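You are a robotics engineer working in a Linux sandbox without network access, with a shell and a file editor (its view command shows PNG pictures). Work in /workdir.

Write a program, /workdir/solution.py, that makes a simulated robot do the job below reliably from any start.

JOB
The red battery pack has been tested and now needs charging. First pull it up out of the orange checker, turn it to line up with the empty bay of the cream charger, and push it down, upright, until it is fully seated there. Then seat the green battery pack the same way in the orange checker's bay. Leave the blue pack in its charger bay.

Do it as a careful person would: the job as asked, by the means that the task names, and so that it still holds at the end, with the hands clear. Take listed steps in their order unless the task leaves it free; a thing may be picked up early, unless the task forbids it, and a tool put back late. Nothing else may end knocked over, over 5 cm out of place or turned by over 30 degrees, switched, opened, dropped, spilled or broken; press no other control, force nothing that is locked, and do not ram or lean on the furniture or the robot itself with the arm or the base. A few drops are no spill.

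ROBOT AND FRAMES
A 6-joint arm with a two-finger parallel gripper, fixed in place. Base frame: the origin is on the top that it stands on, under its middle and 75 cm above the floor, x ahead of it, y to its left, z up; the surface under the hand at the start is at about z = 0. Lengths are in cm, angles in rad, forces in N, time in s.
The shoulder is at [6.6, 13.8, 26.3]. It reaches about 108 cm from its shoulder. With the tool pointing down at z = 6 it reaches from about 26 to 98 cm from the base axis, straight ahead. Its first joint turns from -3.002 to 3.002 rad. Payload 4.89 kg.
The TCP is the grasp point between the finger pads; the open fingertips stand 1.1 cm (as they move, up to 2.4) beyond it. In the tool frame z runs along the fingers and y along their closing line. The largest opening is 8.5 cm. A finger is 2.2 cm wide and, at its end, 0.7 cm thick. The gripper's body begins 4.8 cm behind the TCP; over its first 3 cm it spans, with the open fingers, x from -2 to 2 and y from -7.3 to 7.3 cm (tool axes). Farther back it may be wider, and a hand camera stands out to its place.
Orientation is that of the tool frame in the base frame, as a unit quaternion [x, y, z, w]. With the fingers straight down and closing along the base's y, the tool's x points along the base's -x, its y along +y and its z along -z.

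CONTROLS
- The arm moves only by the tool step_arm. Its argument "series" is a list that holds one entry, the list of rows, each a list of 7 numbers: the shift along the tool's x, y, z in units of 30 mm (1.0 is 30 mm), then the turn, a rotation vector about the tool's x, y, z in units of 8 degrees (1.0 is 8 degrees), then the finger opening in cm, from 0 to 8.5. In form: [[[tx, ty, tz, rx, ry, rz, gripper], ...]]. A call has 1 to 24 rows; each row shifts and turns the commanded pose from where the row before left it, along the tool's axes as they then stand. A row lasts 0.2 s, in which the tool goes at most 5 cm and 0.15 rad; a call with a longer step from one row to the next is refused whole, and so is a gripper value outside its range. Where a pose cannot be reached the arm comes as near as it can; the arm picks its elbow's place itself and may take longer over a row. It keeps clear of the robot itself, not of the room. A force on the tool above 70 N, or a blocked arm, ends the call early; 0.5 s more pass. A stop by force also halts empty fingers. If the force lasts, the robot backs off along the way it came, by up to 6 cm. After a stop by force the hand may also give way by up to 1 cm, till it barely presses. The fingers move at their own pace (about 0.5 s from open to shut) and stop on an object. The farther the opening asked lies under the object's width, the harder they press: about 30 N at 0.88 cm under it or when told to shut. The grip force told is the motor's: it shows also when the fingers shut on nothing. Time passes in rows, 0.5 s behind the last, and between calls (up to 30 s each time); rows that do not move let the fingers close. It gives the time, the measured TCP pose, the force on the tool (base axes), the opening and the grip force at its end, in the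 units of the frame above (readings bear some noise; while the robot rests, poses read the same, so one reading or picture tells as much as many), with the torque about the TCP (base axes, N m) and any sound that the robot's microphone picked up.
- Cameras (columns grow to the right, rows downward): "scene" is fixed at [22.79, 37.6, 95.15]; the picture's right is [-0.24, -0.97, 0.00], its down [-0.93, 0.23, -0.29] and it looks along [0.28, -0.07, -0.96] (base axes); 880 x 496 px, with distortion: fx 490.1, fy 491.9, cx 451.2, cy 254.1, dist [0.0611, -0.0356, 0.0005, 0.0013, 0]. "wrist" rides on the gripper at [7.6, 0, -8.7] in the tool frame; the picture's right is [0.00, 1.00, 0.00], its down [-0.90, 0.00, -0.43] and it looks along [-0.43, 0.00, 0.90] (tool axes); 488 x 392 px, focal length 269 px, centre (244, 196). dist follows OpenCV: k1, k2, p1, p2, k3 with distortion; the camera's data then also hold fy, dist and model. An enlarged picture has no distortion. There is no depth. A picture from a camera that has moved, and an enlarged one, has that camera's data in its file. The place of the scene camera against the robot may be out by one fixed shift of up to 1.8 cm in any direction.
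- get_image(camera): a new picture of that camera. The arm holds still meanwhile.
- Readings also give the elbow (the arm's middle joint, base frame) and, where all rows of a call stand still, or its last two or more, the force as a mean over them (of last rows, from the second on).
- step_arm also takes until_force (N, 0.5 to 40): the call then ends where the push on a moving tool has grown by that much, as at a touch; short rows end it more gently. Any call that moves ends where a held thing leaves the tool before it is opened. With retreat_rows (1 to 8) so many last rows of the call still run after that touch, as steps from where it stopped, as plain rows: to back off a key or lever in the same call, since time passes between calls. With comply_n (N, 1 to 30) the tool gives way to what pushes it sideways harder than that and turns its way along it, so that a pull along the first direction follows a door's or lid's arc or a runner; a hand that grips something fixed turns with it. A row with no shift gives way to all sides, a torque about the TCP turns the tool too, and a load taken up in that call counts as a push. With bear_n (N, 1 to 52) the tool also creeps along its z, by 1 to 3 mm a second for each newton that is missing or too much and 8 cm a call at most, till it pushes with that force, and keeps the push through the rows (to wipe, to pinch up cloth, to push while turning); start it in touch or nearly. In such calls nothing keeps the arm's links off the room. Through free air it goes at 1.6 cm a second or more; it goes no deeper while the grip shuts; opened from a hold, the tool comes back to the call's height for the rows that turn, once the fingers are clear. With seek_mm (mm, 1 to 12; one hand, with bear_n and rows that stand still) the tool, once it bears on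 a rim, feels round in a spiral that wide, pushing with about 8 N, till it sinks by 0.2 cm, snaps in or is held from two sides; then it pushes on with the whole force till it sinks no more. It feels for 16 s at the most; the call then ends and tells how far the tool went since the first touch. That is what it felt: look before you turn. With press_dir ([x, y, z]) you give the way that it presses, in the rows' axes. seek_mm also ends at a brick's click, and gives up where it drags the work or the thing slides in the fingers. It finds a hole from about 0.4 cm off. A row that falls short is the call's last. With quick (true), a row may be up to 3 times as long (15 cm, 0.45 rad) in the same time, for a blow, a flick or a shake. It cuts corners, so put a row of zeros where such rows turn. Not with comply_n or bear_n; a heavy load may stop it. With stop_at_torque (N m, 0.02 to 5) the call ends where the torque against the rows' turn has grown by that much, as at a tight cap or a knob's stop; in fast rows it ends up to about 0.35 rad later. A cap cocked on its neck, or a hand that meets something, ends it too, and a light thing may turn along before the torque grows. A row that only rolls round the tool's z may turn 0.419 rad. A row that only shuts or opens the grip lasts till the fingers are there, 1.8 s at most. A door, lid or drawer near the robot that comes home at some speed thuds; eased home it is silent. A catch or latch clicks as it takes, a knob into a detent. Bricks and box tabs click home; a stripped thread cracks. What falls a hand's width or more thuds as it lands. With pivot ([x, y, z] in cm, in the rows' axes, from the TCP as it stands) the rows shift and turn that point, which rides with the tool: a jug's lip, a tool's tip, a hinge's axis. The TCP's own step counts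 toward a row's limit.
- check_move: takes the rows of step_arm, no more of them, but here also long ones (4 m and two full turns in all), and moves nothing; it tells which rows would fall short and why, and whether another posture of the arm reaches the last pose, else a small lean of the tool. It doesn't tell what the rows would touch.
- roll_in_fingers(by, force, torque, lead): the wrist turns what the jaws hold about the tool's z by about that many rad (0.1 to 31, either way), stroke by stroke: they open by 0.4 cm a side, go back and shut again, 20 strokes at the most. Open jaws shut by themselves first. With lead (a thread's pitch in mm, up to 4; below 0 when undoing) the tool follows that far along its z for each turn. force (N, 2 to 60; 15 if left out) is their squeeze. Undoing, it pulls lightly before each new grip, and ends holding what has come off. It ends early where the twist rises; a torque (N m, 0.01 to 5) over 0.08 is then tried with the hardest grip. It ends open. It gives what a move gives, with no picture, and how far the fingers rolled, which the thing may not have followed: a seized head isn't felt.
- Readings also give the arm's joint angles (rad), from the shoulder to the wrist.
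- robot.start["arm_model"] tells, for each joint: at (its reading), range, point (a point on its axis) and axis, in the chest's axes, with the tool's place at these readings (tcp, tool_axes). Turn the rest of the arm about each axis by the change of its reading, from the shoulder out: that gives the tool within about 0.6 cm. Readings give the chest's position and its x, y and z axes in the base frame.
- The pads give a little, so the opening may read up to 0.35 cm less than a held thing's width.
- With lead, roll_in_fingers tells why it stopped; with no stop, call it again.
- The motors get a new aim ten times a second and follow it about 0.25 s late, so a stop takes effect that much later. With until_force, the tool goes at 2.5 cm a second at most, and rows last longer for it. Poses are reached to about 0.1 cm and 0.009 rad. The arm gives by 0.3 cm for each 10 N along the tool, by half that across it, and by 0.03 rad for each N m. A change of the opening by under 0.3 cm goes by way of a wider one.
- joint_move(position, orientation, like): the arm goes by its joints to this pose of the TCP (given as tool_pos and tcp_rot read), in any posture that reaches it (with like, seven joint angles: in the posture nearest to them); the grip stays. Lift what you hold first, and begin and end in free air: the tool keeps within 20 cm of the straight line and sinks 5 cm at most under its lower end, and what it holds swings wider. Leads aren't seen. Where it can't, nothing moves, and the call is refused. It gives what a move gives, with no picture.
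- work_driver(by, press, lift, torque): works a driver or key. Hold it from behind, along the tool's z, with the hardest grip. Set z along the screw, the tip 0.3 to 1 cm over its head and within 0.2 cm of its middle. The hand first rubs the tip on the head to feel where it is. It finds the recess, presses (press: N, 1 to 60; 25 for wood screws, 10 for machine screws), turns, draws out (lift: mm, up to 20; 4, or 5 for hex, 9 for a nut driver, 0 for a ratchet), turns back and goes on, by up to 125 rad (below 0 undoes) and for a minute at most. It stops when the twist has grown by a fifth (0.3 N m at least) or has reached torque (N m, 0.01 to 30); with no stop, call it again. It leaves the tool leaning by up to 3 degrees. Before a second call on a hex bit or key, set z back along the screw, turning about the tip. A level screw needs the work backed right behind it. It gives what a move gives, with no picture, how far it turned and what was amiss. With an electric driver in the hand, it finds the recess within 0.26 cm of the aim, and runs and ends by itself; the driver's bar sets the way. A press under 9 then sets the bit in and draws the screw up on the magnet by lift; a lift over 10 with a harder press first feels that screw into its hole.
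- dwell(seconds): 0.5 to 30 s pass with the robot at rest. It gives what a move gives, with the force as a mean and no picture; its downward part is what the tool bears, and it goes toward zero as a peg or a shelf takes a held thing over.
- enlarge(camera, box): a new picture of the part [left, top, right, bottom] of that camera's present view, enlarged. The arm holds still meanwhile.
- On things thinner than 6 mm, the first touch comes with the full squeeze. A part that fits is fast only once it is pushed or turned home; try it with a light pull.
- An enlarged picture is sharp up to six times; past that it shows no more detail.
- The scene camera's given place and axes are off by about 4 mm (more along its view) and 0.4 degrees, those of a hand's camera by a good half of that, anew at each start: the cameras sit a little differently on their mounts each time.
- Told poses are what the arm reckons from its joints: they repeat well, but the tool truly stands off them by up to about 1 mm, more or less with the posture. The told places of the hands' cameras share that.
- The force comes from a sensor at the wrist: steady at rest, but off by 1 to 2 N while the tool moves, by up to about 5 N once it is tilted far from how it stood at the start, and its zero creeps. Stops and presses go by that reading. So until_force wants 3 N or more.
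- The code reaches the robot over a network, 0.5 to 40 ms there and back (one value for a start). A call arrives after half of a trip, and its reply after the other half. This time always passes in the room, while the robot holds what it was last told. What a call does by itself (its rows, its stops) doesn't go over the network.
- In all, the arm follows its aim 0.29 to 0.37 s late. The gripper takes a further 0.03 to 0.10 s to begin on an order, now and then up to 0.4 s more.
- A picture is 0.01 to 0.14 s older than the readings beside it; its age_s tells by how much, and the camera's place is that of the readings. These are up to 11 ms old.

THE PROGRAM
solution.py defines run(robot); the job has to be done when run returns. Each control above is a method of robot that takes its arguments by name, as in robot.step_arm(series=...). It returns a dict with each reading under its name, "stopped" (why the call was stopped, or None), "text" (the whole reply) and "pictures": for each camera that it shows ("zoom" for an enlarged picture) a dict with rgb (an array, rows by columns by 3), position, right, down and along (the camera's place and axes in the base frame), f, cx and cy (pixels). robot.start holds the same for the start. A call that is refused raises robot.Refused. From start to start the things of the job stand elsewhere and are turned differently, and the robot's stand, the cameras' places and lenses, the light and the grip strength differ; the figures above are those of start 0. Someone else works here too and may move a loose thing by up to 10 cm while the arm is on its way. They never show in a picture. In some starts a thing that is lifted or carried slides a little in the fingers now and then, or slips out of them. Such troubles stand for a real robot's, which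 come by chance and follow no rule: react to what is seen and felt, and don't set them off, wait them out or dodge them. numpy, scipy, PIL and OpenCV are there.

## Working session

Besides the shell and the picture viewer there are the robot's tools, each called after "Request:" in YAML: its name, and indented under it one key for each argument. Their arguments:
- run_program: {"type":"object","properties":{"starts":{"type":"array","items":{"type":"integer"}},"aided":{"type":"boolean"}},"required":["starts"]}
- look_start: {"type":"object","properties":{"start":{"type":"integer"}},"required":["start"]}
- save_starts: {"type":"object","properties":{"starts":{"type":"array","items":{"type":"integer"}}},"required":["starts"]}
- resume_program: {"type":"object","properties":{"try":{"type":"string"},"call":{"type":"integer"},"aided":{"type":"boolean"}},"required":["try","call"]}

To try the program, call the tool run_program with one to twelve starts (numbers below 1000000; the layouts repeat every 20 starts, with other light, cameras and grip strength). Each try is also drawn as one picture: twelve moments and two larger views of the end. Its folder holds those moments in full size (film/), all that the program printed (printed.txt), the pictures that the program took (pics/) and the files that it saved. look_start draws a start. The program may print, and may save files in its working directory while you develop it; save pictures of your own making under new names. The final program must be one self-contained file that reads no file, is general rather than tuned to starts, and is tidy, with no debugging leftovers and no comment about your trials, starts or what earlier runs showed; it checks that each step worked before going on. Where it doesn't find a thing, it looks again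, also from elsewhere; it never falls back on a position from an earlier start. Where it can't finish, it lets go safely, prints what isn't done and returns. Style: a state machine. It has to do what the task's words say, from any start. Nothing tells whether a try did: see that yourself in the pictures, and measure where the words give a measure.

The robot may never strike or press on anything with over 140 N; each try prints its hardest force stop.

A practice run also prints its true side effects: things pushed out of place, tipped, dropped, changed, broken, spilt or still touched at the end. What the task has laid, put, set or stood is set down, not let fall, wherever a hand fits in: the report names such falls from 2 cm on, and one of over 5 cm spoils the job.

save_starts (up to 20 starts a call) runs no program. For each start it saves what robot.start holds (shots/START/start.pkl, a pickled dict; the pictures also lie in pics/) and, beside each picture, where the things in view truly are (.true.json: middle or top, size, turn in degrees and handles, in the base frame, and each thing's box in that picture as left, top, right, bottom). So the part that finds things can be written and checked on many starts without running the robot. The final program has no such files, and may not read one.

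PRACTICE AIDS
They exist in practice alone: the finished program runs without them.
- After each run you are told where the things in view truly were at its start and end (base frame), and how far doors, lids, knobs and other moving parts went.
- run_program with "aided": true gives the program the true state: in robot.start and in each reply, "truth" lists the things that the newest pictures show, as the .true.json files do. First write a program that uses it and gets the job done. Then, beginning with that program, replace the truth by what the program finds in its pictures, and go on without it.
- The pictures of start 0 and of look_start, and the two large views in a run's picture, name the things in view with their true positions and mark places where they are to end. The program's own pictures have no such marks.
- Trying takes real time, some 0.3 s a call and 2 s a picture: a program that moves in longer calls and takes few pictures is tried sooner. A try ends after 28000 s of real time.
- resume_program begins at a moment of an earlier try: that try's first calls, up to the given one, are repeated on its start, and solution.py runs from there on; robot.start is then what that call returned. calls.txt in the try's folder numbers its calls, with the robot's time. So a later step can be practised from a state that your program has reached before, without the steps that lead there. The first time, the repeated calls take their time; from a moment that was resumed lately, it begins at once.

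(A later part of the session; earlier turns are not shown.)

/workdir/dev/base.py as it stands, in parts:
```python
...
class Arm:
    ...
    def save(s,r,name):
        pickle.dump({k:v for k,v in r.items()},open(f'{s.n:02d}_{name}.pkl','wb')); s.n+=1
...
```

Request:
run_program:
  starts: [2000,2101,2202,2303,2404,2505,2606,2708,2809,2918,3019,3107]

```text
start 2000: the program ran to its end; ended at 209 s after 110 calls; force stops 0; side effects: none; picture: runs/022_start2000/film.png
truly, at the start (base frame, cm): battery pack middle [54.6, 50.3, 5.2], turned -45.0 degrees; second charger bay top [74.4, 41.6, 1.6], turned -135.0 degrees; battery pack middle [32.7, 40.2, 3.6], turned -109.0 degrees; checker bay top [54.6, 50.3, 1.6], turned -45.0 degrees
truly, at the end (base frame, cm): battery pack middle [74.5, 41.6, 5.2], turned -135.0 degrees; second charger bay top [74.4, 41.6, 1.6], turned -135.0 degrees; battery pack middle [54.7, 50.4, 5.2], turned -45.0 degrees; checker bay top [54.6, 50.4, 1.6], turned -45.0 degrees; checker button middle [50.4, 46.1, 1.8], slid to -0.0 (shut 0.0, open 0.2); pack checker middle [52.8, 48.5, 1.9], turned -45.0 degrees; charger switch middle [71.1, 43.9, 2.2], slid to 0.0 (shut 0.0, open 1.0); bench scale tare button middle [46.2, 28.7, 1.9], slid to -0.0 (shut 0.0, open 0.2); battery pack middle [78.6, 45.8, 5.2], turned -135.0 degrees; bench scale middle [56.2, 26.5, 0.9], turned -135.0 degrees; pack charger middle [75.0, 45.2, 1.9], turned -135.0 degrees; pack charger plug middle [89.7, 52.9, 12.0], turned -45.0 degrees; pack charger cord middle [86.2, 51.3, 2.6]; nylon bush middle [84.8, 19.4, 23.4], turned -124.0 degrees; board brush middle [72.1, 18.4, 1.7], turned -135.0 degrees; rubber foot middle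 [77.5, 12.1, 23.4], turned -150.0 degrees
truly, parts that move: checker button slides from 0 (shut) to 2 (open) mm: -0 at the start, -0 to -0 on the way, -0 at the end; charger switch slides from 0 (shut) to 10 (open) mm: 0 at the start, 0 to 0 on the way, 0 at the end; bench scale tare button slides from 0 (shut) to 2 (open) mm: -0 at the start, -0 to -0 on the way, -0 at the end; top drawer unit drawer slides from 0 (shut) to 455 (open) mm: 0 at the start, 0 to 0 on the way, 0 at the end; heat dial turns from 0 (shut) to 180 (open) degrees: 0 at the start, 0 to 0 on the way, 0 at the end; soldering station switch slides from 0 (shut) to 10 (open) mm: 0 at the start, 0 to 0 on the way, 0 at the end
Done: the red pack is seated in the charger and the green pack in the checker.

start 2101: the program ran to its end; ended at 168 s after 101 calls; force stops 0; side effects: none; picture: runs/022_start2101/film.png
truly, at the start (base frame, cm): battery pack middle [8.0, 74.2, 5.2], turned 0.0 degrees; second charger bay top [28.2, 82.0, 1.6], turned -90.0 degrees; battery pack middle [3.4, 44.8, 3.6], turned -6.0 degrees; checker bay top [8.0, 74.2, 1.6], turned 0.0 degrees; soldering station switch middle [45.0, 41.5, 9.4], slid to 0.0 (shut 0.0, open 1.0); soldering iron middle [37.1, 28.0, 4.2], turned -90.0 degrees; iron cord middle [26.7, 39.0, 0.7]; heat dial middle [41.1, 38.8, 2.7], turned to 0.0 degrees (shut 0.0, open 180.0); wire spool middle [50.0, 30.5, 59.5], turned -90.0 degrees; iron stand middle [36.0, 28.0, 2.9], turned -90.0 degrees; flux brush middle [34.2, 47.5, 0.4], turned -8.0 degrees; bench scale tare button middle [17.4, 53.0, 1.9], slid to -0.0 (shut 0.0, open 0.2); wire offcut middle [21.4, 22.4, 0.1], turned -33.0 degrees; soldering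 station middle [48.5, 41.0, 4.4], turned -90.0 degrees; lid middle [54.0, 53.5, 14.4], turned -90.0 degrees; rubber foot middle [51.3, 63.3, 23.4], turned -105.0 degrees
truly, at the end (base frame, cm): battery pack middle [28.2, 82.1, 5.2], turned -90.0 degrees; second charger bay top [28.2, 82.0, 1.6], turned -90.0 degrees; battery pack middle [8.1, 74.3, 5.2], turned 0.0 degrees; checker bay top [8.0, 74.2, 1.6], turned 0.0 degrees; checker button middle [8.0, 68.2, 1.8], slid to -0.0 (shut 0.0, open 0.2); pack checker middle [8.0, 71.6, 1.9], turned 0.0 degrees; charger switch middle [24.2, 81.3, 2.2], slid to 0.0 (shut 0.0, open 1.0); bench scale tare button middle [17.4, 53.0, 1.9], slid to -0.0 (shut 0.0, open 0.2); battery pack middle [28.2, 88.0, 5.2], turned -90.0 degrees; bench scale middle [26.0, 58.5, 0.9], turned -90.0 degrees; pack charger middle [26.1, 85.0, 1.9], turned -90.0 degrees; pack charger plug middle [31.0, 100.8, 12.0], turned 0.0 degrees; pack charger cord middle [29.7, 97.2, 2.6]; board brush middle [43.0, 64.0, 1.7], turned -90.0 degrees; rubber foot middle [51.3, 63.3, 23.4], turned -105.0 degrees
truly, parts that move: soldering station switch slides from 0 (shut) to 10 (open) mm: 0 at the start, 0 to 0 on the way, 0 at the end; heat dial turns from 0 (shut) to 180 (open) degrees: 0 at the start, 0 to 0 on the way, 0 at the end; bench scale tare button slides from 0 (shut) to 2 (open) mm: -0 at the start, -0 to -0 on the way, -0 at the end; checker button slides from 0 (shut) to 2 (open) mm: -0 at the start, -0 to -0 on the way, -0 at the end; charger switch slides from 0 (shut) to 10 (open) mm: 0 at the start, 0 to 0 on the way, 0 at the end; sprung jaw of the board holder slides from 0 (shut) to 14 (open) mm: 3.8 at the start, 3.8 to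 3.8 on the way, 3.8 at the end
Done: the red pack is seated in the charger and the green pack in the checker.

start 2202: the program ran to its end; ended at 178 s after 104 calls; force stops 0; side effects: none; picture: runs/022_start2202/film.png
truly, at the start (base frame, cm): battery pack middle [8.0, 79.2, 5.2], turned 0.0 degrees; second charger bay top [28.2, 87.0, 1.6], turned -90.0 degrees; battery pack middle [10.3, 45.4, 3.6], turned 133.0 degrees; checker bay top [8.0, 79.2, 1.6], turned 0.0 degrees
truly, at the end (base frame, cm): battery pack middle [28.2, 87.2, 5.2], turned -90.0 degrees; second charger bay top [28.2, 87.0, 1.6], turned -90.0 degrees; battery pack middle [8.1, 79.3, 5.2], turned 0.0 degrees; checker bay top [8.0, 79.2, 1.6], turned 0.0 degrees; checker button middle [8.0, 73.2, 1.8], slid to -0.0 (shut 0.0, open 0.2); pack checker middle [8.0, 76.6, 1.9], turned 0.0 degrees; charger switch middle [24.2, 86.3, 2.2], slid to 0.0 (shut 0.0, open 1.0); bench scale tare button middle [17.4, 58.0, 1.9], slid to -0.0 (shut 0.0, open 0.2); battery pack middle [28.2, 93.0, 5.2], turned -90.0 degrees; bench scale middle [26.0, 63.5, 0.9], turned -90.0 degrees; pack charger middle [26.1, 90.0, 1.9], turned -90.0 degrees; pack charger plug middle [31.0, 105.8, 12.0], turned 0.0 degrees; pack charger cord middle [29.7, 102.2, 2.6]; board brush middle [43.0, 69.0, 1.7], turned -90.0 degrees; rubber foot middle [51.3, 68.4, 23.4], turned -105.0 degrees
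truly, parts that move: checker button slides from 0 (shut) to 2 (open) mm: -0 at the start, -0 to -0 on the way, -0 at the end; charger switch slides from 0 (shut) to 10 (open) mm: 0 at the start, 0 to 0 on the way, 0 at the end; bench scale tare button slides from 0 (shut) to 2 (open) mm: -0 at the start, -0 to -0 on the way, -0 at the end; second second parts cabinet drawer slides from 0 (shut) to 125 (open) mm: 0 at the start, 0 to 0 on the way, 0 at the end; third second parts cabinet drawer slides from 0 (shut) to 125 (open) mm: 0 at the start, 0 to 0 on the way, 0 at the end; heat dial turns from 0 (shut) to 180 (open) degrees: 0 at the start, 0 to 0 on the way, 0 at the end; soldering station switch slides from 0 (shut) to 10 (open) mm: 0 at the start, 0 to 0 on the way, 0 at the end; sprung jaw of the board holder slides from 0 (shut) to 14 (open) mm: 3.8 at the start, 3.8 to 3.8 on the way, 3.8 at the end
Done: the red pack is seated in the charger and the green pack in the checker.

start 2303: the program ran to its end; ended at 191 s after 113 calls; force stops 0; side effects: none; picture: runs/022_start2303/film.png
truly, at the start (base frame, cm): battery pack middle [64.2, -3.0, 5.2], turned -90.0 degrees; second charger bay top [72.0, -23.2, 1.6], turned 180.0 degrees; battery pack middle [36.9, 3.8, 3.6], turned -9.0 degrees; checker bay top [64.2, -3.0, 1.6], turned -90.0 degrees
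truly, at the end (base frame, cm): battery pack middle [72.1, -23.2, 5.2], turned -180.0 degrees; second charger bay top [72.0, -23.2, 1.6], turned 180.0 degrees; battery pack middle [64.2, -3.0, 5.2], turned -90.0 degrees; checker bay top [64.2, -3.0, 1.6], turned -90.0 degrees; checker button middle [58.2, -3.0, 1.8], slid to -0.0 (shut 0.0, open 0.2); pack checker middle [61.6, -3.0, 1.9], turned -90.0 degrees; charger switch middle [71.3, -19.2, 2.2], slid to 0.0 (shut 0.0, open 1.0); bench scale tare button middle [43.0, -12.4, 1.9], slid to -0.0 (shut 0.0, open 0.2); battery pack middle [78.0, -23.2, 5.2], turned 180.0 degrees; bench scale middle [48.5, -21.0, 0.9], turned 180.0 degrees; pack charger middle [75.0, -21.1, 1.9], turned 180.0 degrees; pack charger plug middle [90.8, -26.0, 12.0], turned -90.0 degrees; pack charger cord middle [87.2, -24.7, 2.6]; nylon bush middle [63.6, -46.3, 23.4], turned -169.0 degrees; board brush middle [54.0, -38.0, 1.7], turned 180.0 degrees; rubber foot middle [53.3, -46.3, 23.4], turned 165.0 degrees
truly, parts that move: checker button slides from 0 (shut) to 2 (open) mm: -0 at the start, -0 to -0 on the way, -0 at the end; charger switch slides from 0 (shut) to 10 (open) mm: 0 at the start, 0 to 0 on the way, 0 at the end; bench scale tare button slides from 0 (shut) to 2 (open) mm: -0 at the start, -0 to -0 on the way, -0 at the end; second second parts cabinet drawer slides from 0 (shut) to 125 (open) mm: 0 at the start, 0 to 0 on the way, 0 at the end; heat dial turns from 0 (shut) to 180 (open) degrees: 0 at the start, 0 to 0 on the way, 0 at the end; soldering station switch slides from 0 (shut) to 10 (open) mm: 0 at the start, 0 to 0 on the way, 0 at the end; third third parts cabinet drawer slides from 0 (shut) to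 125 (open) mm: 0 at the start, 0 to 0 on the way, 0 at the end; third second parts cabinet drawer slides from 0 (shut) to 125 (open) mm: 0 at the start, 0 to 0 on the way, 0 at the end
The red pack has slipped; taking it afresh.
Done: the red pack is seated in the charger and the green pack in the checker.

start 2404: the program ran to its end; ended at 167 s after 97 calls; force stops 0; side effects: none; picture: runs/022_start2404/film.png
truly, at the start (base frame, cm): battery pack middle [65.2, 53.9, 5.2], turned -45.0 degrees; second charger bay top [85.0, 45.1, 1.6], turned -135.0 degrees; battery pack middle [43.9, 47.3, 3.6], turned -77.0 degrees; checker bay top [65.2, 53.9, 1.6], turned -45.0 degrees; checker button middle [60.9, 49.7, 1.8], slid to -0.0 (shut 0.0, open 0.2); bench scale tare button middle [56.8, 32.3, 1.9], slid to -0.0 (shut 0.0, open 0.2); pack checker middle [63.3, 52.1, 1.9], turned -45.0 degrees
truly, at the end (base frame, cm): battery pack middle [85.2, 45.2, 5.2], turned -135.0 degrees; second charger bay top [85.0, 45.1, 1.6], turned -135.0 degrees; battery pack middle [65.3, 54.0, 5.2], turned -45.0 degrees; checker bay top [65.2, 53.9, 1.6], turned -45.0 degrees; checker button middle [61.0, 49.7, 1.8], slid to -0.0 (shut 0.0, open 0.2); pack checker middle [63.4, 52.1, 1.9], turned -45.0 degrees; charger switch middle [81.7, 47.5, 2.2], slid to 0.0 (shut 0.0, open 1.0); battery pack middle [89.2, 49.4, 5.2], turned -135.0 degrees; bench scale middle [66.8, 30.1, 0.9], turned -135.0 degrees; pack charger middle [85.6, 48.7, 1.9], turned -135.0 degrees; pack charger plug middle [100.3, 56.5, 12.0], turned -45.0 degrees; pack charger cord middle [96.8, 54.8, 2.6]; nylon bush middle [95.4, 22.9, 23.4], turned -124.0 degrees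; board brush middle [82.7, 21.9, 1.7], turned -135.0 degrees; rubber foot middle [88.1, 15.7, 23.4], turned -150.0 degrees
truly, parts that move: checker button slides from 0 (shut) to 2 (open) mm: -0 at the start, -0 to -0 on the way, -0 at the end; bench scale tare button slides from 0 (shut) to 2 (open) mm: -0 at the start, -0 to -0 on the way, -0 at the end; charger switch slides from 0 (shut) to 10 (open) mm: 0 at the start, 0 to 0 on the way, 0 at the end; heat dial turns from 0 (shut) to 180 (open) degrees: 0 at the start, 0 to 0 on the way, 0 at the end
Done: the red pack is seated in the charger and the green pack in the checker.

start 2505: the program ran to its end; ended at 200 s after 117 calls; force stops 0; side effects: none; picture: runs/022_start2505/film.png
truly, at the start (base frame, cm): battery pack middle [58.1, 53.9, 5.2], turned -45.0 degrees; second charger bay top [77.9, 45.1, 1.6], turned -135.0 degrees; battery pack middle [40.0, 59.4, 3.6], turned 11.0 degrees; checker bay top [58.1, 53.9, 1.6], turned -45.0 degrees; bench scale tare button middle [49.8, 32.2, 1.9], slid to -0.0 (shut 0.0, open 0.2); checker button middle [53.9, 49.6, 1.8], slid to -0.0 (shut 0.0, open 0.2)
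truly, at the end (base frame, cm): battery pack middle [78.0, 45.1, 5.2], turned -135.0 degrees; second charger bay top [77.9, 45.1, 1.6], turned -135.0 degrees; battery pack middle [58.2, 53.9, 5.2], turned -45.0 degrees; checker bay top [58.2, 53.9, 1.6], turned -45.0 degrees; checker button middle [53.9, 49.6, 1.8], slid to -0.0 (shut 0.0, open 0.2); pack checker middle [56.4, 52.0, 1.9], turned -45.0 degrees; charger switch middle [74.6, 47.4, 2.2], slid to 0.0 (shut 0.0, open 1.0); bench scale tare button middle [49.8, 32.2, 1.9], slid to -0.0 (shut 0.0, open 0.2); battery pack middle [82.2, 49.4, 5.2], turned -135.0 degrees; bench scale middle [59.8, 30.1, 0.9], turned -135.0 degrees; pack charger middle [78.6, 48.7, 1.9], turned -135.0 degrees; pack charger cord middle [89.7, 54.8, 2.6]; nylon bush middle [88.3, 22.9, 23.4], turned -124.0 degrees; board brush middle [75.7, 21.9, 1.7], turned -135.0 degrees; rubber foot middle [81.0, 15.6, 23.4], turned -150.0 degrees
truly, parts that move: bench scale tare button slides from 0 (shut) to 2 (open) mm: -0 at the start, -0 to -0 on the way, -0 at the end; checker button slides from 0 (shut) to 2 (open) mm: -0 at the start, -0 to -0 on the way, -0 at the end; charger switch slides from 0 (shut) to 10 (open) mm: 0 at the start, 0 to 0 on the way, 0 at the end; third second parts cabinet drawer slides from 0 (shut) to 125 (open) mm: 0 at the start, 0 to 0 on the way, 0 at the end; second second parts cabinet drawer slides from 0 (shut) to 125 (open) mm: 0 at the start, 0 to 0 on the way, 0 at the end; top drawer unit drawer slides from 0 (shut) to 455 (open) mm: 0 at the start, 0 to 0 on the way, 0 at the end
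Done: the red pack is seated in the charger and the green pack in the checker.

start 2606: the program ran to its end; ended at 159 s after 95 calls; force stops 0; side effects: none; picture: runs/022_start2606/film.png
truly, at the start (base frame, cm): battery pack middle [69.2, -8.0, 5.2], turned -90.0 degrees; second charger bay top [77.0, -28.2, 1.6], turned -180.0 degrees; battery pack middle [60.5, 9.4, 3.6], turned 13.0 degrees; checker bay top [69.2, -8.0, 1.6], turned -90.0 degrees; checker button middle [63.2, -8.0, 1.8], slid to -0.0 (shut 0.0, open 0.2); pack checker middle [66.6, -8.0, 1.9], turned -90.0 degrees
truly, at the end (base frame, cm): battery pack middle [77.0, -28.1, 5.2], turned -180.0 degrees; second charger bay top [77.0, -28.2, 1.6], turned -180.0 degrees; battery pack middle [69.1, -8.0, 5.2], turned -90.0 degrees; checker bay top [69.2, -8.0, 1.6], turned -90.0 degrees; checker button middle [63.2, -8.0, 1.8], slid to -0.0 (shut 0.0, open 0.2); pack checker middle [66.6, -8.0, 1.9], turned -90.0 degrees; charger switch middle [76.3, -24.2, 2.2], slid to 0.0 (shut 0.0, open 1.0); bench scale tare button middle [48.0, -17.4, 1.9], slid to -0.0 (shut 0.0, open 0.2); battery pack middle [83.0, -28.2, 5.2], turned -180.0 degrees; bench scale middle [53.5, -26.0, 0.9], turned -180.0 degrees; pack charger middle [80.0, -26.1, 1.9], turned -180.0 degrees; pack charger plug middle [95.8, -31.0, 12.0], turned -90.0 degrees; pack charger cord middle [92.2, -29.7, 2.6]; nylon bush middle [68.7, -51.2, 23.4], turned -169.0 degrees; board brush middle [59.0, -43.0, 1.7], turned -180.0 degrees; rubber foot middle [58.4, -51.3, 23.4], turned 165.0 degrees
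truly, parts that move: checker button slides from 0 (shut) to 2 (open) mm: -0 at the start, -0 to -0 on the way, -0 at the end; charger switch slides from 0 (shut) to 10 (open) mm: 0 at the start, 0 to 0 on the way, 0 at the end; bench scale tare button slides from 0 (shut) to 2 (open) mm: -0 at the start, -0 to -0 on the way, -0 at the end
Done: the red pack is seated in the charger and the green pack in the checker.

start 2708: the program ran to its end; ended at 391 s after 217 calls; force stops 0; side effects: none; picture: runs/022_start2708/film.png
truly, at the start (base frame, cm): battery pack middle [51.0, 39.7, 5.2], turned -45.0 degrees; second charger bay top [70.8, 31.0, 1.6], turned -135.0 degrees; battery pack middle [35.8, 39.7, 3.6], turned 69.0 degrees; checker bay top [51.0, 39.7, 1.6], turned -45.0 degrees; rubber foot middle [74.0, 1.5, 23.4], turned -150.0 degrees; rubber foot middle [76.8, 1.0, 23.4], turned -138.0 degrees; top right parts cabinet drawer middle [78.2, -1.9, 24.8], slid to 0.0 (shut 0.0, open 12.5); rubber foot middle [78.2, -1.0, 23.4], turned -124.0 degrees; nylon bush middle [81.3, 8.8, 23.4], turned -124.0 degrees; washer middle [75.9, 2.1, 15.9], turned -122.0 degrees; lid middle [68.9, -7.4, 14.4], turned -135.0 degrees; second right parts cabinet drawer middle [78.2, -1.9, 17.5], slid to 0.0 (shut 0.0, open 12.5); nylon bush middle [83.4, 7.6, 23.4], turned -141.0 degrees; soldering station switch middle [54.1, -9.5, 9.4], slid to 0.0 (shut 0.0, open 1.0); top third parts cabinet drawer middle [85.1, 4.9, 24.8], slid to 0.0 (shut 0.0, open 12.5); eight-pin header middle [74.7, 2.1, 8.6], turned -150.0 degrees
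truly, at the end (base frame, cm): battery pack middle [71.0, 31.0, 5.2], turned -135.0 degrees; second charger bay top [70.9, 31.0, 1.6], turned -135.0 degrees; battery pack middle [51.1, 39.8, 5.2], turned -45.0 degrees; checker bay top [51.1, 39.8, 1.6], turned -45.0 degrees; checker button middle [46.8, 35.5, 1.8], slid to -0.0 (shut 0.0, open 0.2); pack checker middle [49.2, 37.9, 1.9], turned -45.0 degrees; charger switch middle [67.5, 33.3, 2.2], slid to 0.0 (shut 0.0, open 1.0); battery pack middle [75.1, 35.2, 5.2], turned -135.0 degrees; bench scale middle [52.7, 15.9, 0.9], turned -135.0 degrees; pack charger middle [71.5, 34.6, 1.9], turned -135.0 degrees; pack charger plug middle [86.1, 42.3, 12.0], turned -45.0 degrees; pack charger cord middle [82.6, 40.7, 2.6]; nylon bush middle [81.3, 8.8, 23.4], turned -124.0 degrees; board brush middle [68.6, 7.8, 1.7], turned -135.0 degrees; rubber foot middle [74.0, 1.5, 23.4], turned -150.0 degrees
truly, parts that move: top right parts cabinet drawer slides from 0 (shut) to 125 (open) mm: 0 at the start, 0 to 0 on the way, 0 at the end; second right parts cabinet drawer slides from 0 (shut) to 125 (open) mm: 0 at the start, 0 to 0 on the way, 0 at the end; soldering station switch slides from 0 (shut) to 10 (open) mm: 0 at the start, 0 to 0 on the way, 0 at the end; top third parts cabinet drawer slides from 0 (shut) to 125 (open) mm: 0 at the start, 0 to 0 on the way, 0 at the end; checker button slides from 0 (shut) to 2 (open) mm: -0 at the start, -0 to -0 on the way, -0 at the end; charger switch slides from 0 (shut) to 10 (open) mm: 0 at the start, 0 to 0 on the way, 0 at the end; bench scale tare button slides from 0 (shut) to 2 (open) mm: -0 at the start, -0 to -0 on the way, -0 at the end; heat dial turns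 from 0 (shut) to 180 (open) degrees: 0 at the start, 0 to 0 on the way, 0 at the end
The red pack has slipped; taking it afresh.
The red pack has slipped; taking it afresh.
The green pack has slipped; taking it afresh.
The green pack has slipped; taking it afresh.
Done: the red pack is seated in the charger and the green pack in the checker.

start 2809: the program ran to its end; ended at 185 s after 107 calls; force stops 0; side effects: none; picture: runs/022_start2809/film.png
truly, at the start (base frame, cm): battery pack middle [8.0, 84.2, 5.2], turned 0.0 degrees; second charger bay top [28.2, 92.0, 1.6], turned -90.0 degrees; battery pack middle [10.6, 55.8, 3.6], turned 67.0 degrees; checker bay top [8.0, 84.2, 1.6], turned 0.0 degrees; checker button middle [8.0, 78.2, 1.8], slid to -0.0 (shut 0.0, open 0.2); bench scale tare button middle [17.4, 63.0, 1.9], slid to -0.0 (shut 0.0, open 0.2); pack checker middle [8.0, 81.6, 1.9], turned 0.0 degrees; bench scale middle [26.0, 68.5, 0.9], turned -90.0 degrees; iron cord middle [26.7, 49.0, 0.7]
truly, at the end (base frame, cm): battery pack middle [28.3, 92.1, 5.2], turned -89.0 degrees; second charger bay top [28.2, 92.0, 1.6], turned -90.0 degrees; battery pack middle [8.0, 84.3, 5.2], turned 0.0 degrees; checker bay top [8.0, 84.2, 1.6], turned 0.0 degrees; checker button middle [8.0, 78.2, 1.8], slid to -0.0 (shut 0.0, open 0.2); pack checker middle [8.0, 81.6, 1.9], turned 0.0 degrees; charger switch middle [24.2, 91.3, 2.2], slid to 0.0 (shut 0.0, open 1.0); bench scale tare button middle [17.4, 63.0, 1.9], slid to -0.0 (shut 0.0, open 0.2); battery pack middle [28.2, 98.0, 5.2], turned -90.0 degrees; bench scale middle [26.0, 68.5, 0.9], turned -90.0 degrees; pack charger middle [26.1, 95.0, 1.9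], turned -90.0 degrees; pack charger plug middle [31.0, 110.8, 12.0], turned 0.0 degrees; pack charger cord middle [29.7, 107.2, 2.6]; board brush middle [43.0, 74.0, 1.7], turned -90.0 degrees
truly, parts that move: checker button slides from 0 (shut) to 2 (open) mm: -0 at the start, -0 to -0 on the way, -0 at the end; bench scale tare button slides from 0 (shut) to 2 (open) mm: -0 at the start, -0 to -0 on the way, -0 at the end; charger switch slides from 0 (shut) to 10 (open) mm: 0 at the start, 0 to 0 on the way, 0 at the end; second second parts cabinet drawer slides from 0 (shut) to 125 (open) mm: 0 at the start, 0 to 0 on the way, 0 at the end; third second parts cabinet drawer slides from 0 (shut) to 125 (open) mm: 0 at the start, 0 to 0 on the way, 0 at the end; second third parts cabinet drawer slides from 0 (shut) to 125 (open) mm: 0 at the start, 0 to 0 on the way, 0 at the end; second left parts cabinet drawer slides from 0 (shut) to 125 (open) mm: 0 at the start, 0 to 0 on the way, 0 at the end; third left parts cabinet drawer slides from 0 (shut) to 125 (open) mm: 0 at the start, 0 to 0 on the way, 0 at the end
Done: the red pack is seated in the charger and the green pack in the checker.

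start 2918: the program ran to its end; ended at 210 s after 131 calls; force stops 0; side effects: none; picture: runs/022_start2918/film.png
truly, at the start (base frame, cm): battery pack middle [8.0, 69.2, 5.2], turned 0.0 degrees; second charger bay top [28.2, 77.0, 1.6], turned -90.0 degrees; battery pack middle [9.0, 54.9, 3.6], turned 2.0 degrees; checker bay top [8.0, 69.2, 1.6], turned 0.0 degrees; checker button middle [8.0, 63.2, 1.8], slid to -0.0 (shut 0.0, open 0.2); pack checker middle [8.0, 66.6, 1.9], turned 0.0 degrees; bench scale tare button middle [17.4, 48.0, 1.9], slid to -0.0 (shut 0.0, open 0.2); charger switch middle [24.2, 76.3, 2.2], slid to 0.0 (shut 0.0, open 1.0); bench scale middle [26.0, 53.5, 0.9], turned -90.0 degrees
truly, at the end (base frame, cm): battery pack middle [28.3, 77.1, 5.2], turned -90.0 degrees; second charger bay top [28.2, 77.0, 1.6], turned -90.0 degrees; battery pack middle [8.1, 69.2, 5.2], turned 0.0 degrees; checker bay top [8.0, 69.2, 1.6], turned 0.0 degrees; checker button middle [8.0, 63.2, 1.8], slid to -0.0 (shut 0.0, open 0.2); pack checker middle [8.0, 66.6, 1.9], turned 0.0 degrees; charger switch middle [24.2, 76.3, 2.2], slid to 0.0 (shut 0.0, open 1.0); bench scale tare button middle [17.4, 48.0, 1.9], slid to -0.0 (shut 0.0, open 0.2); battery pack middle [28.2, 83.0, 5.2], turned -90.0 degrees; bench scale middle [26.0, 53.5, 0.9], turned -90.0 degrees; pack charger middle [26.1, 80.0, 1.9], turned -90.0 degrees; pack charger plug middle [31.0, 95.8, 12.0], turned 0.0 degrees; pack charger cord middle [29.7, 92.2, 2.6]
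truly, parts that move: checker button slides from 0 (shut) to 2 (open) mm: -0 at the start, -0 to -0 on the way, -0 at the end; bench scale tare button slides from 0 (shut) to 2 (open) mm: -0 at the start, -0 to -0 on the way, -0 at the end; charger switch slides from 0 (shut) to 10 (open) mm: 0 at the start, 0 to 0 on the way, 0 at the end; third second parts cabinet drawer slides from 0 (shut) to 125 (open) mm: 0 at the start, 0 to 0 on the way, 0 at the end; bottom second parts cabinet drawer slides from 0 (shut) to 125 (open) mm: 0 at the start, 0 to 0 on the way, 0 at the end; bottom third parts cabinet drawer slides from 0 (shut) to 125 (open) mm: 0 at the start, 0 to 0 on the way, 0 at the end; bottom right parts cabinet drawer slides from 0 (shut) to 125 (open) mm: 0 at the start, 0 to 0 on the way, 0 at the end; third third parts cabinet drawer slides from 0 (shut) to 125 (open) mm: 0 at the start, 0 to 0 on the way, 0 at the end
The red pack has slipped; taking it afresh.
The red pack has slipped; taking it afresh.
Done: the red pack is seated in the charger and the green pack in the checker.

start 3019: the program ran to its end; ended at 156 s after 94 calls; force stops 0; side effects: none; picture: runs/022_start3019/film.png
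truly, at the start (base frame, cm): battery pack middle [36.2, -47.5, 5.2], turned -135.0 degrees; second charger bay top [27.4, -67.3, 1.6], turned 135.0 degrees; battery pack middle [45.3, -39.3, 3.6], turned -126.0 degrees; checker bay top [36.2, -47.5, 1.6], turned -135.0 degrees; checker button middle [32.0, -43.3, 1.8], slid to -0.0 (shut 0.0, open 0.2); pack checker middle [34.4, -45.7, 1.9], turned -135.0 degrees
truly, at the end (base frame, cm): battery pack middle [27.5, -67.4, 5.2], turned 135.0 degrees; second charger bay top [27.4, -67.3, 1.6], turned 135.0 degrees; battery pack middle [36.2, -47.5, 5.2], turned -135.0 degrees; checker bay top [36.2, -47.5, 1.6], turned -135.0 degrees; checker button middle [32.0, -43.3, 1.8], slid to -0.0 (shut 0.0, open 0.2); pack checker middle [34.4, -45.7, 1.9], turned -135.0 degrees; charger switch middle [29.8, -64.0, 2.2], slid to 0.0 (shut 0.0, open 1.0); battery pack middle [31.7, -71.6, 5.2], turned 135.0 degrees; bench scale middle [12.4, -49.1, 0.9], turned 135.0 degrees; pack charger middle [31.0, -68.0, 1.9], turned 135.0 degrees; pack charger plug middle [38.8, -82.6, 12.0], turned -135.0 degrees; pack charger cord middle [37.2, -79.1, 2.6]; nylon bush middle [5.2, -77.7, 23.4], turned 146.0 degrees; board brush middle [4.2, -65.1, 1.7], turned 135.0 degrees; rubber foot middle [-2.0, -70.4, 23.4], turned 120.0 degrees
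truly, parts that move: checker button slides from 0 (shut) to 2 (open) mm: -0 at the start, -0 to -0 on the way, -0 at the end; charger switch slides from 0 (shut) to 10 (open) mm: 0 at the start, 0 to 0 on the way, 0 at the end; bench scale tare button slides from 0 (shut) to 2 (open) mm: -0 at the start, -0 to -0 on the way, -0 at the end; second second parts cabinet drawer slides from 0 (shut) to 125 (open) mm: 0 at the start, 0 to 0 on the way, 0 at the end
Done: the red pack is seated in the charger and the green pack in the checker.

start 3107: the program ran to its end; ended at 163 s after 97 calls; force stops 0; side effects: none; picture: runs/022_start3107/film.png
truly, at the start (base frame, cm): battery pack middle [3.0, 79.2, 5.2], turned 0.0 degrees; second charger bay top [23.2, 87.0, 1.6], turned -90.0 degrees; battery pack middle [10.7, 77.0, 3.6], turned -88.0 degrees
truly, at the end (base frame, cm): battery pack middle [23.2, 87.1, 5.2], turned -90.0 degrees; second charger bay top [23.2, 87.0, 1.6], turned -90.0 degrees; battery pack middle [3.1, 79.3, 5.2], turned 0.0 degrees; checker bay top [3.0, 79.2, 1.6], turned 0.0 degrees; checker button middle [3.0, 73.2, 1.8], slid to -0.0 (shut 0.0, open 0.2); pack checker middle [3.0, 76.6, 1.9], turned 0.0 degrees; charger switch middle [19.2, 86.3, 2.2], slid to 0.0 (shut 0.0, open 1.0); bench scale tare button middle [12.4, 58.0, 1.9], slid to -0.0 (shut 0.0, open 0.2); battery pack middle [23.2, 93.0, 5.2], turned -90.0 degrees; bench scale middle [21.0, 63.5, 0.9], turned -90.0 degrees; pack charger middle [21.1, 90.0, 1.9], turned -90.0 degrees; pack charger cord middle [24.7, 102.2, 2.6]; board brush middle [38.0, 69.0, 1.7], turned -90.0 degrees
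truly, parts that move: checker button slides from 0 (shut) to 2 (open) mm: -0 at the start, -0 to -0 on the way, -0 at the end; charger switch slides from 0 (shut) to 10 (open) mm: 0 at the start, 0 to 0 on the way, 0 at the end; bench scale tare button slides from 0 (shut) to 2 (open) mm: -0 at the start, -0 to -0 on the way, -0 at the end; soldering station switch slides from 0 (shut) to 10 (open) mm: 0 at the start, 0 to 0 on the way, 0 at the end; second right parts cabinet drawer slides from 0 (shut) to 125 (open) mm: 0 at the start, 0 to 0 on the way, 0 at the end; third right parts cabinet drawer slides from 0 (shut) to 125 (open) mm: 0 at the start, 0 to 0 on the way, 0 at the end; bottom right parts cabinet drawer slides from 0 (shut) to 125 (open) mm: 0 at the start, 0 to 0 on the way, 0 at the end; bottom second parts cabinet drawer slides from 0 (shut) to 125 (open) mm: 0 at the start, 0 to 0 on the way, 0 at the end
Done: the red pack is seated in the charger and the green pack in the checker.
```

```bash
cd /workdir && cmp solution.py runs/022_start2708/solution.py && echo same && cp solution.py dev/final_v022.py && python3 - <<'E'
import glob,os
from PIL import Image,ImageDraw
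fs=[]
for s in (2303,2918,2708):
    w=sorted(glob.glob(f'runs/022_start{s}/pics/*_wrist.png'))
    fs+=[f for f in w if int(os.path.basename(f)[:3])>40][::2]
W,H,c=330,265,5
im=Image.new('RGB',(W*c,H*((len(fs)+c-1)//c)))
for i,f in enumerate(fs):
    p=Image.open(f).convert('RGB').crop((80,70,410,335));ImageDraw.Draw(p).text((3,3),f[14:18]+' '+os.path.basename(f)[:3],fill=(255,255,0));im.paste(p,(W*(i%c),H*(i//c)))
im.save('/tmp/m.png');print(len(fs))
E
```

```text
same
19
```

View /tmp/m.png

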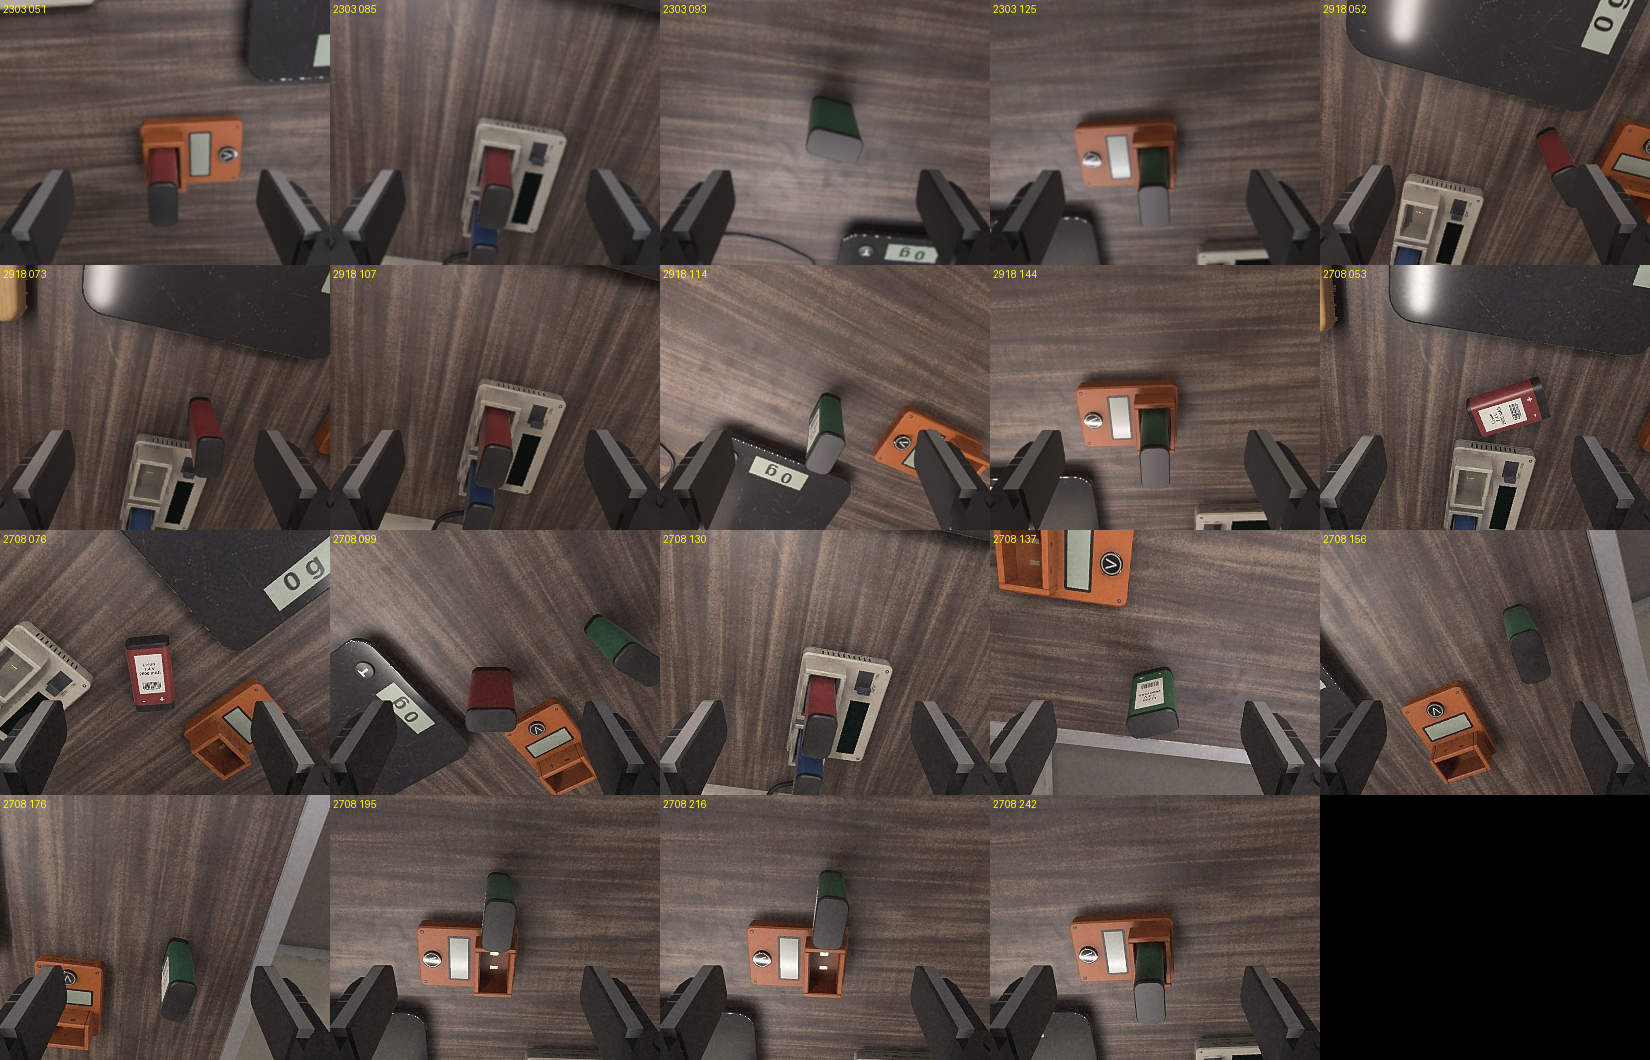

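View /workdir/runs/022_start2708/film.png

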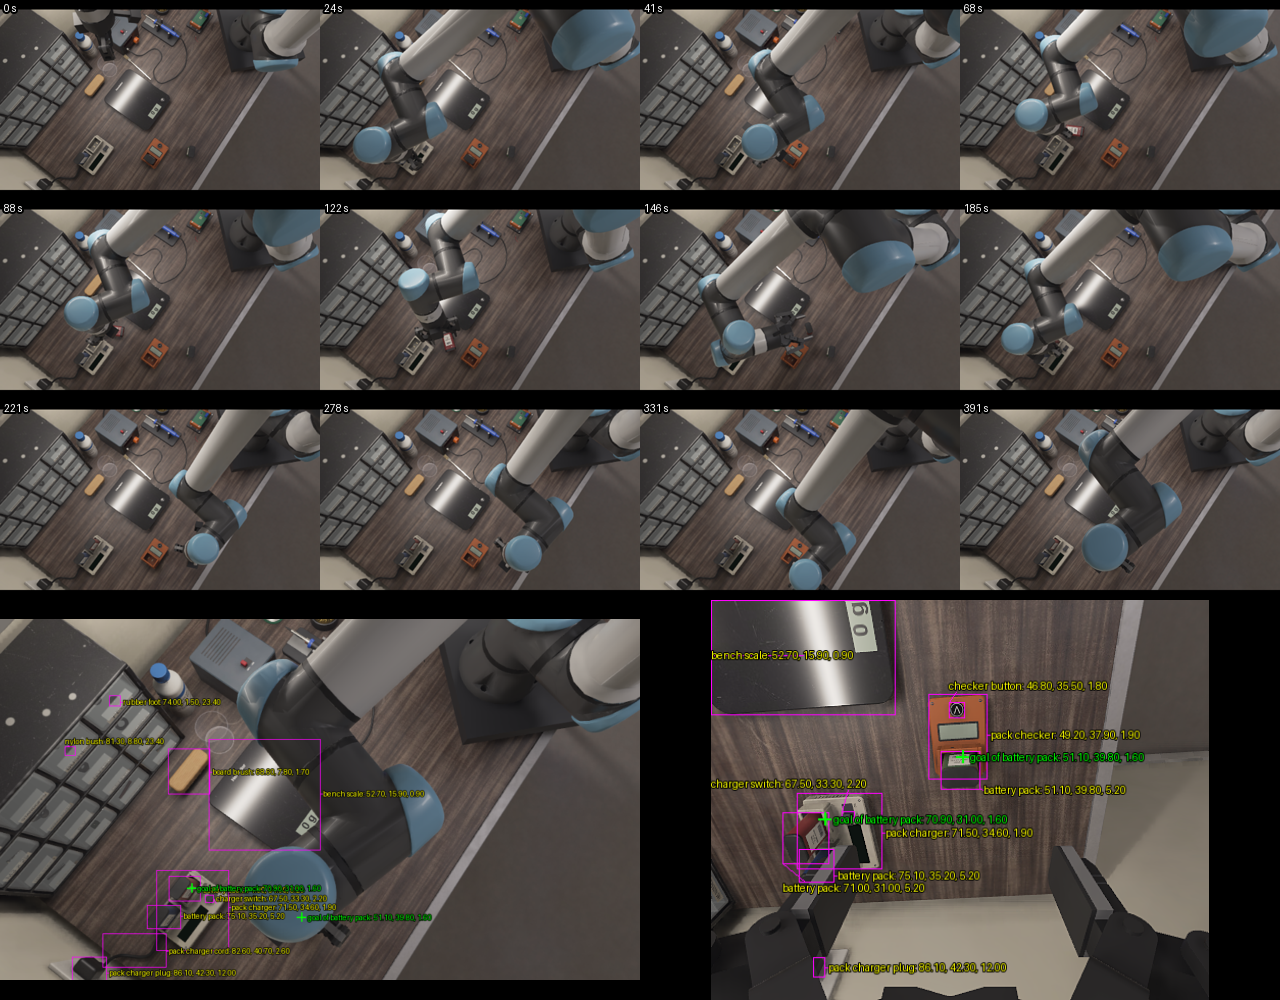

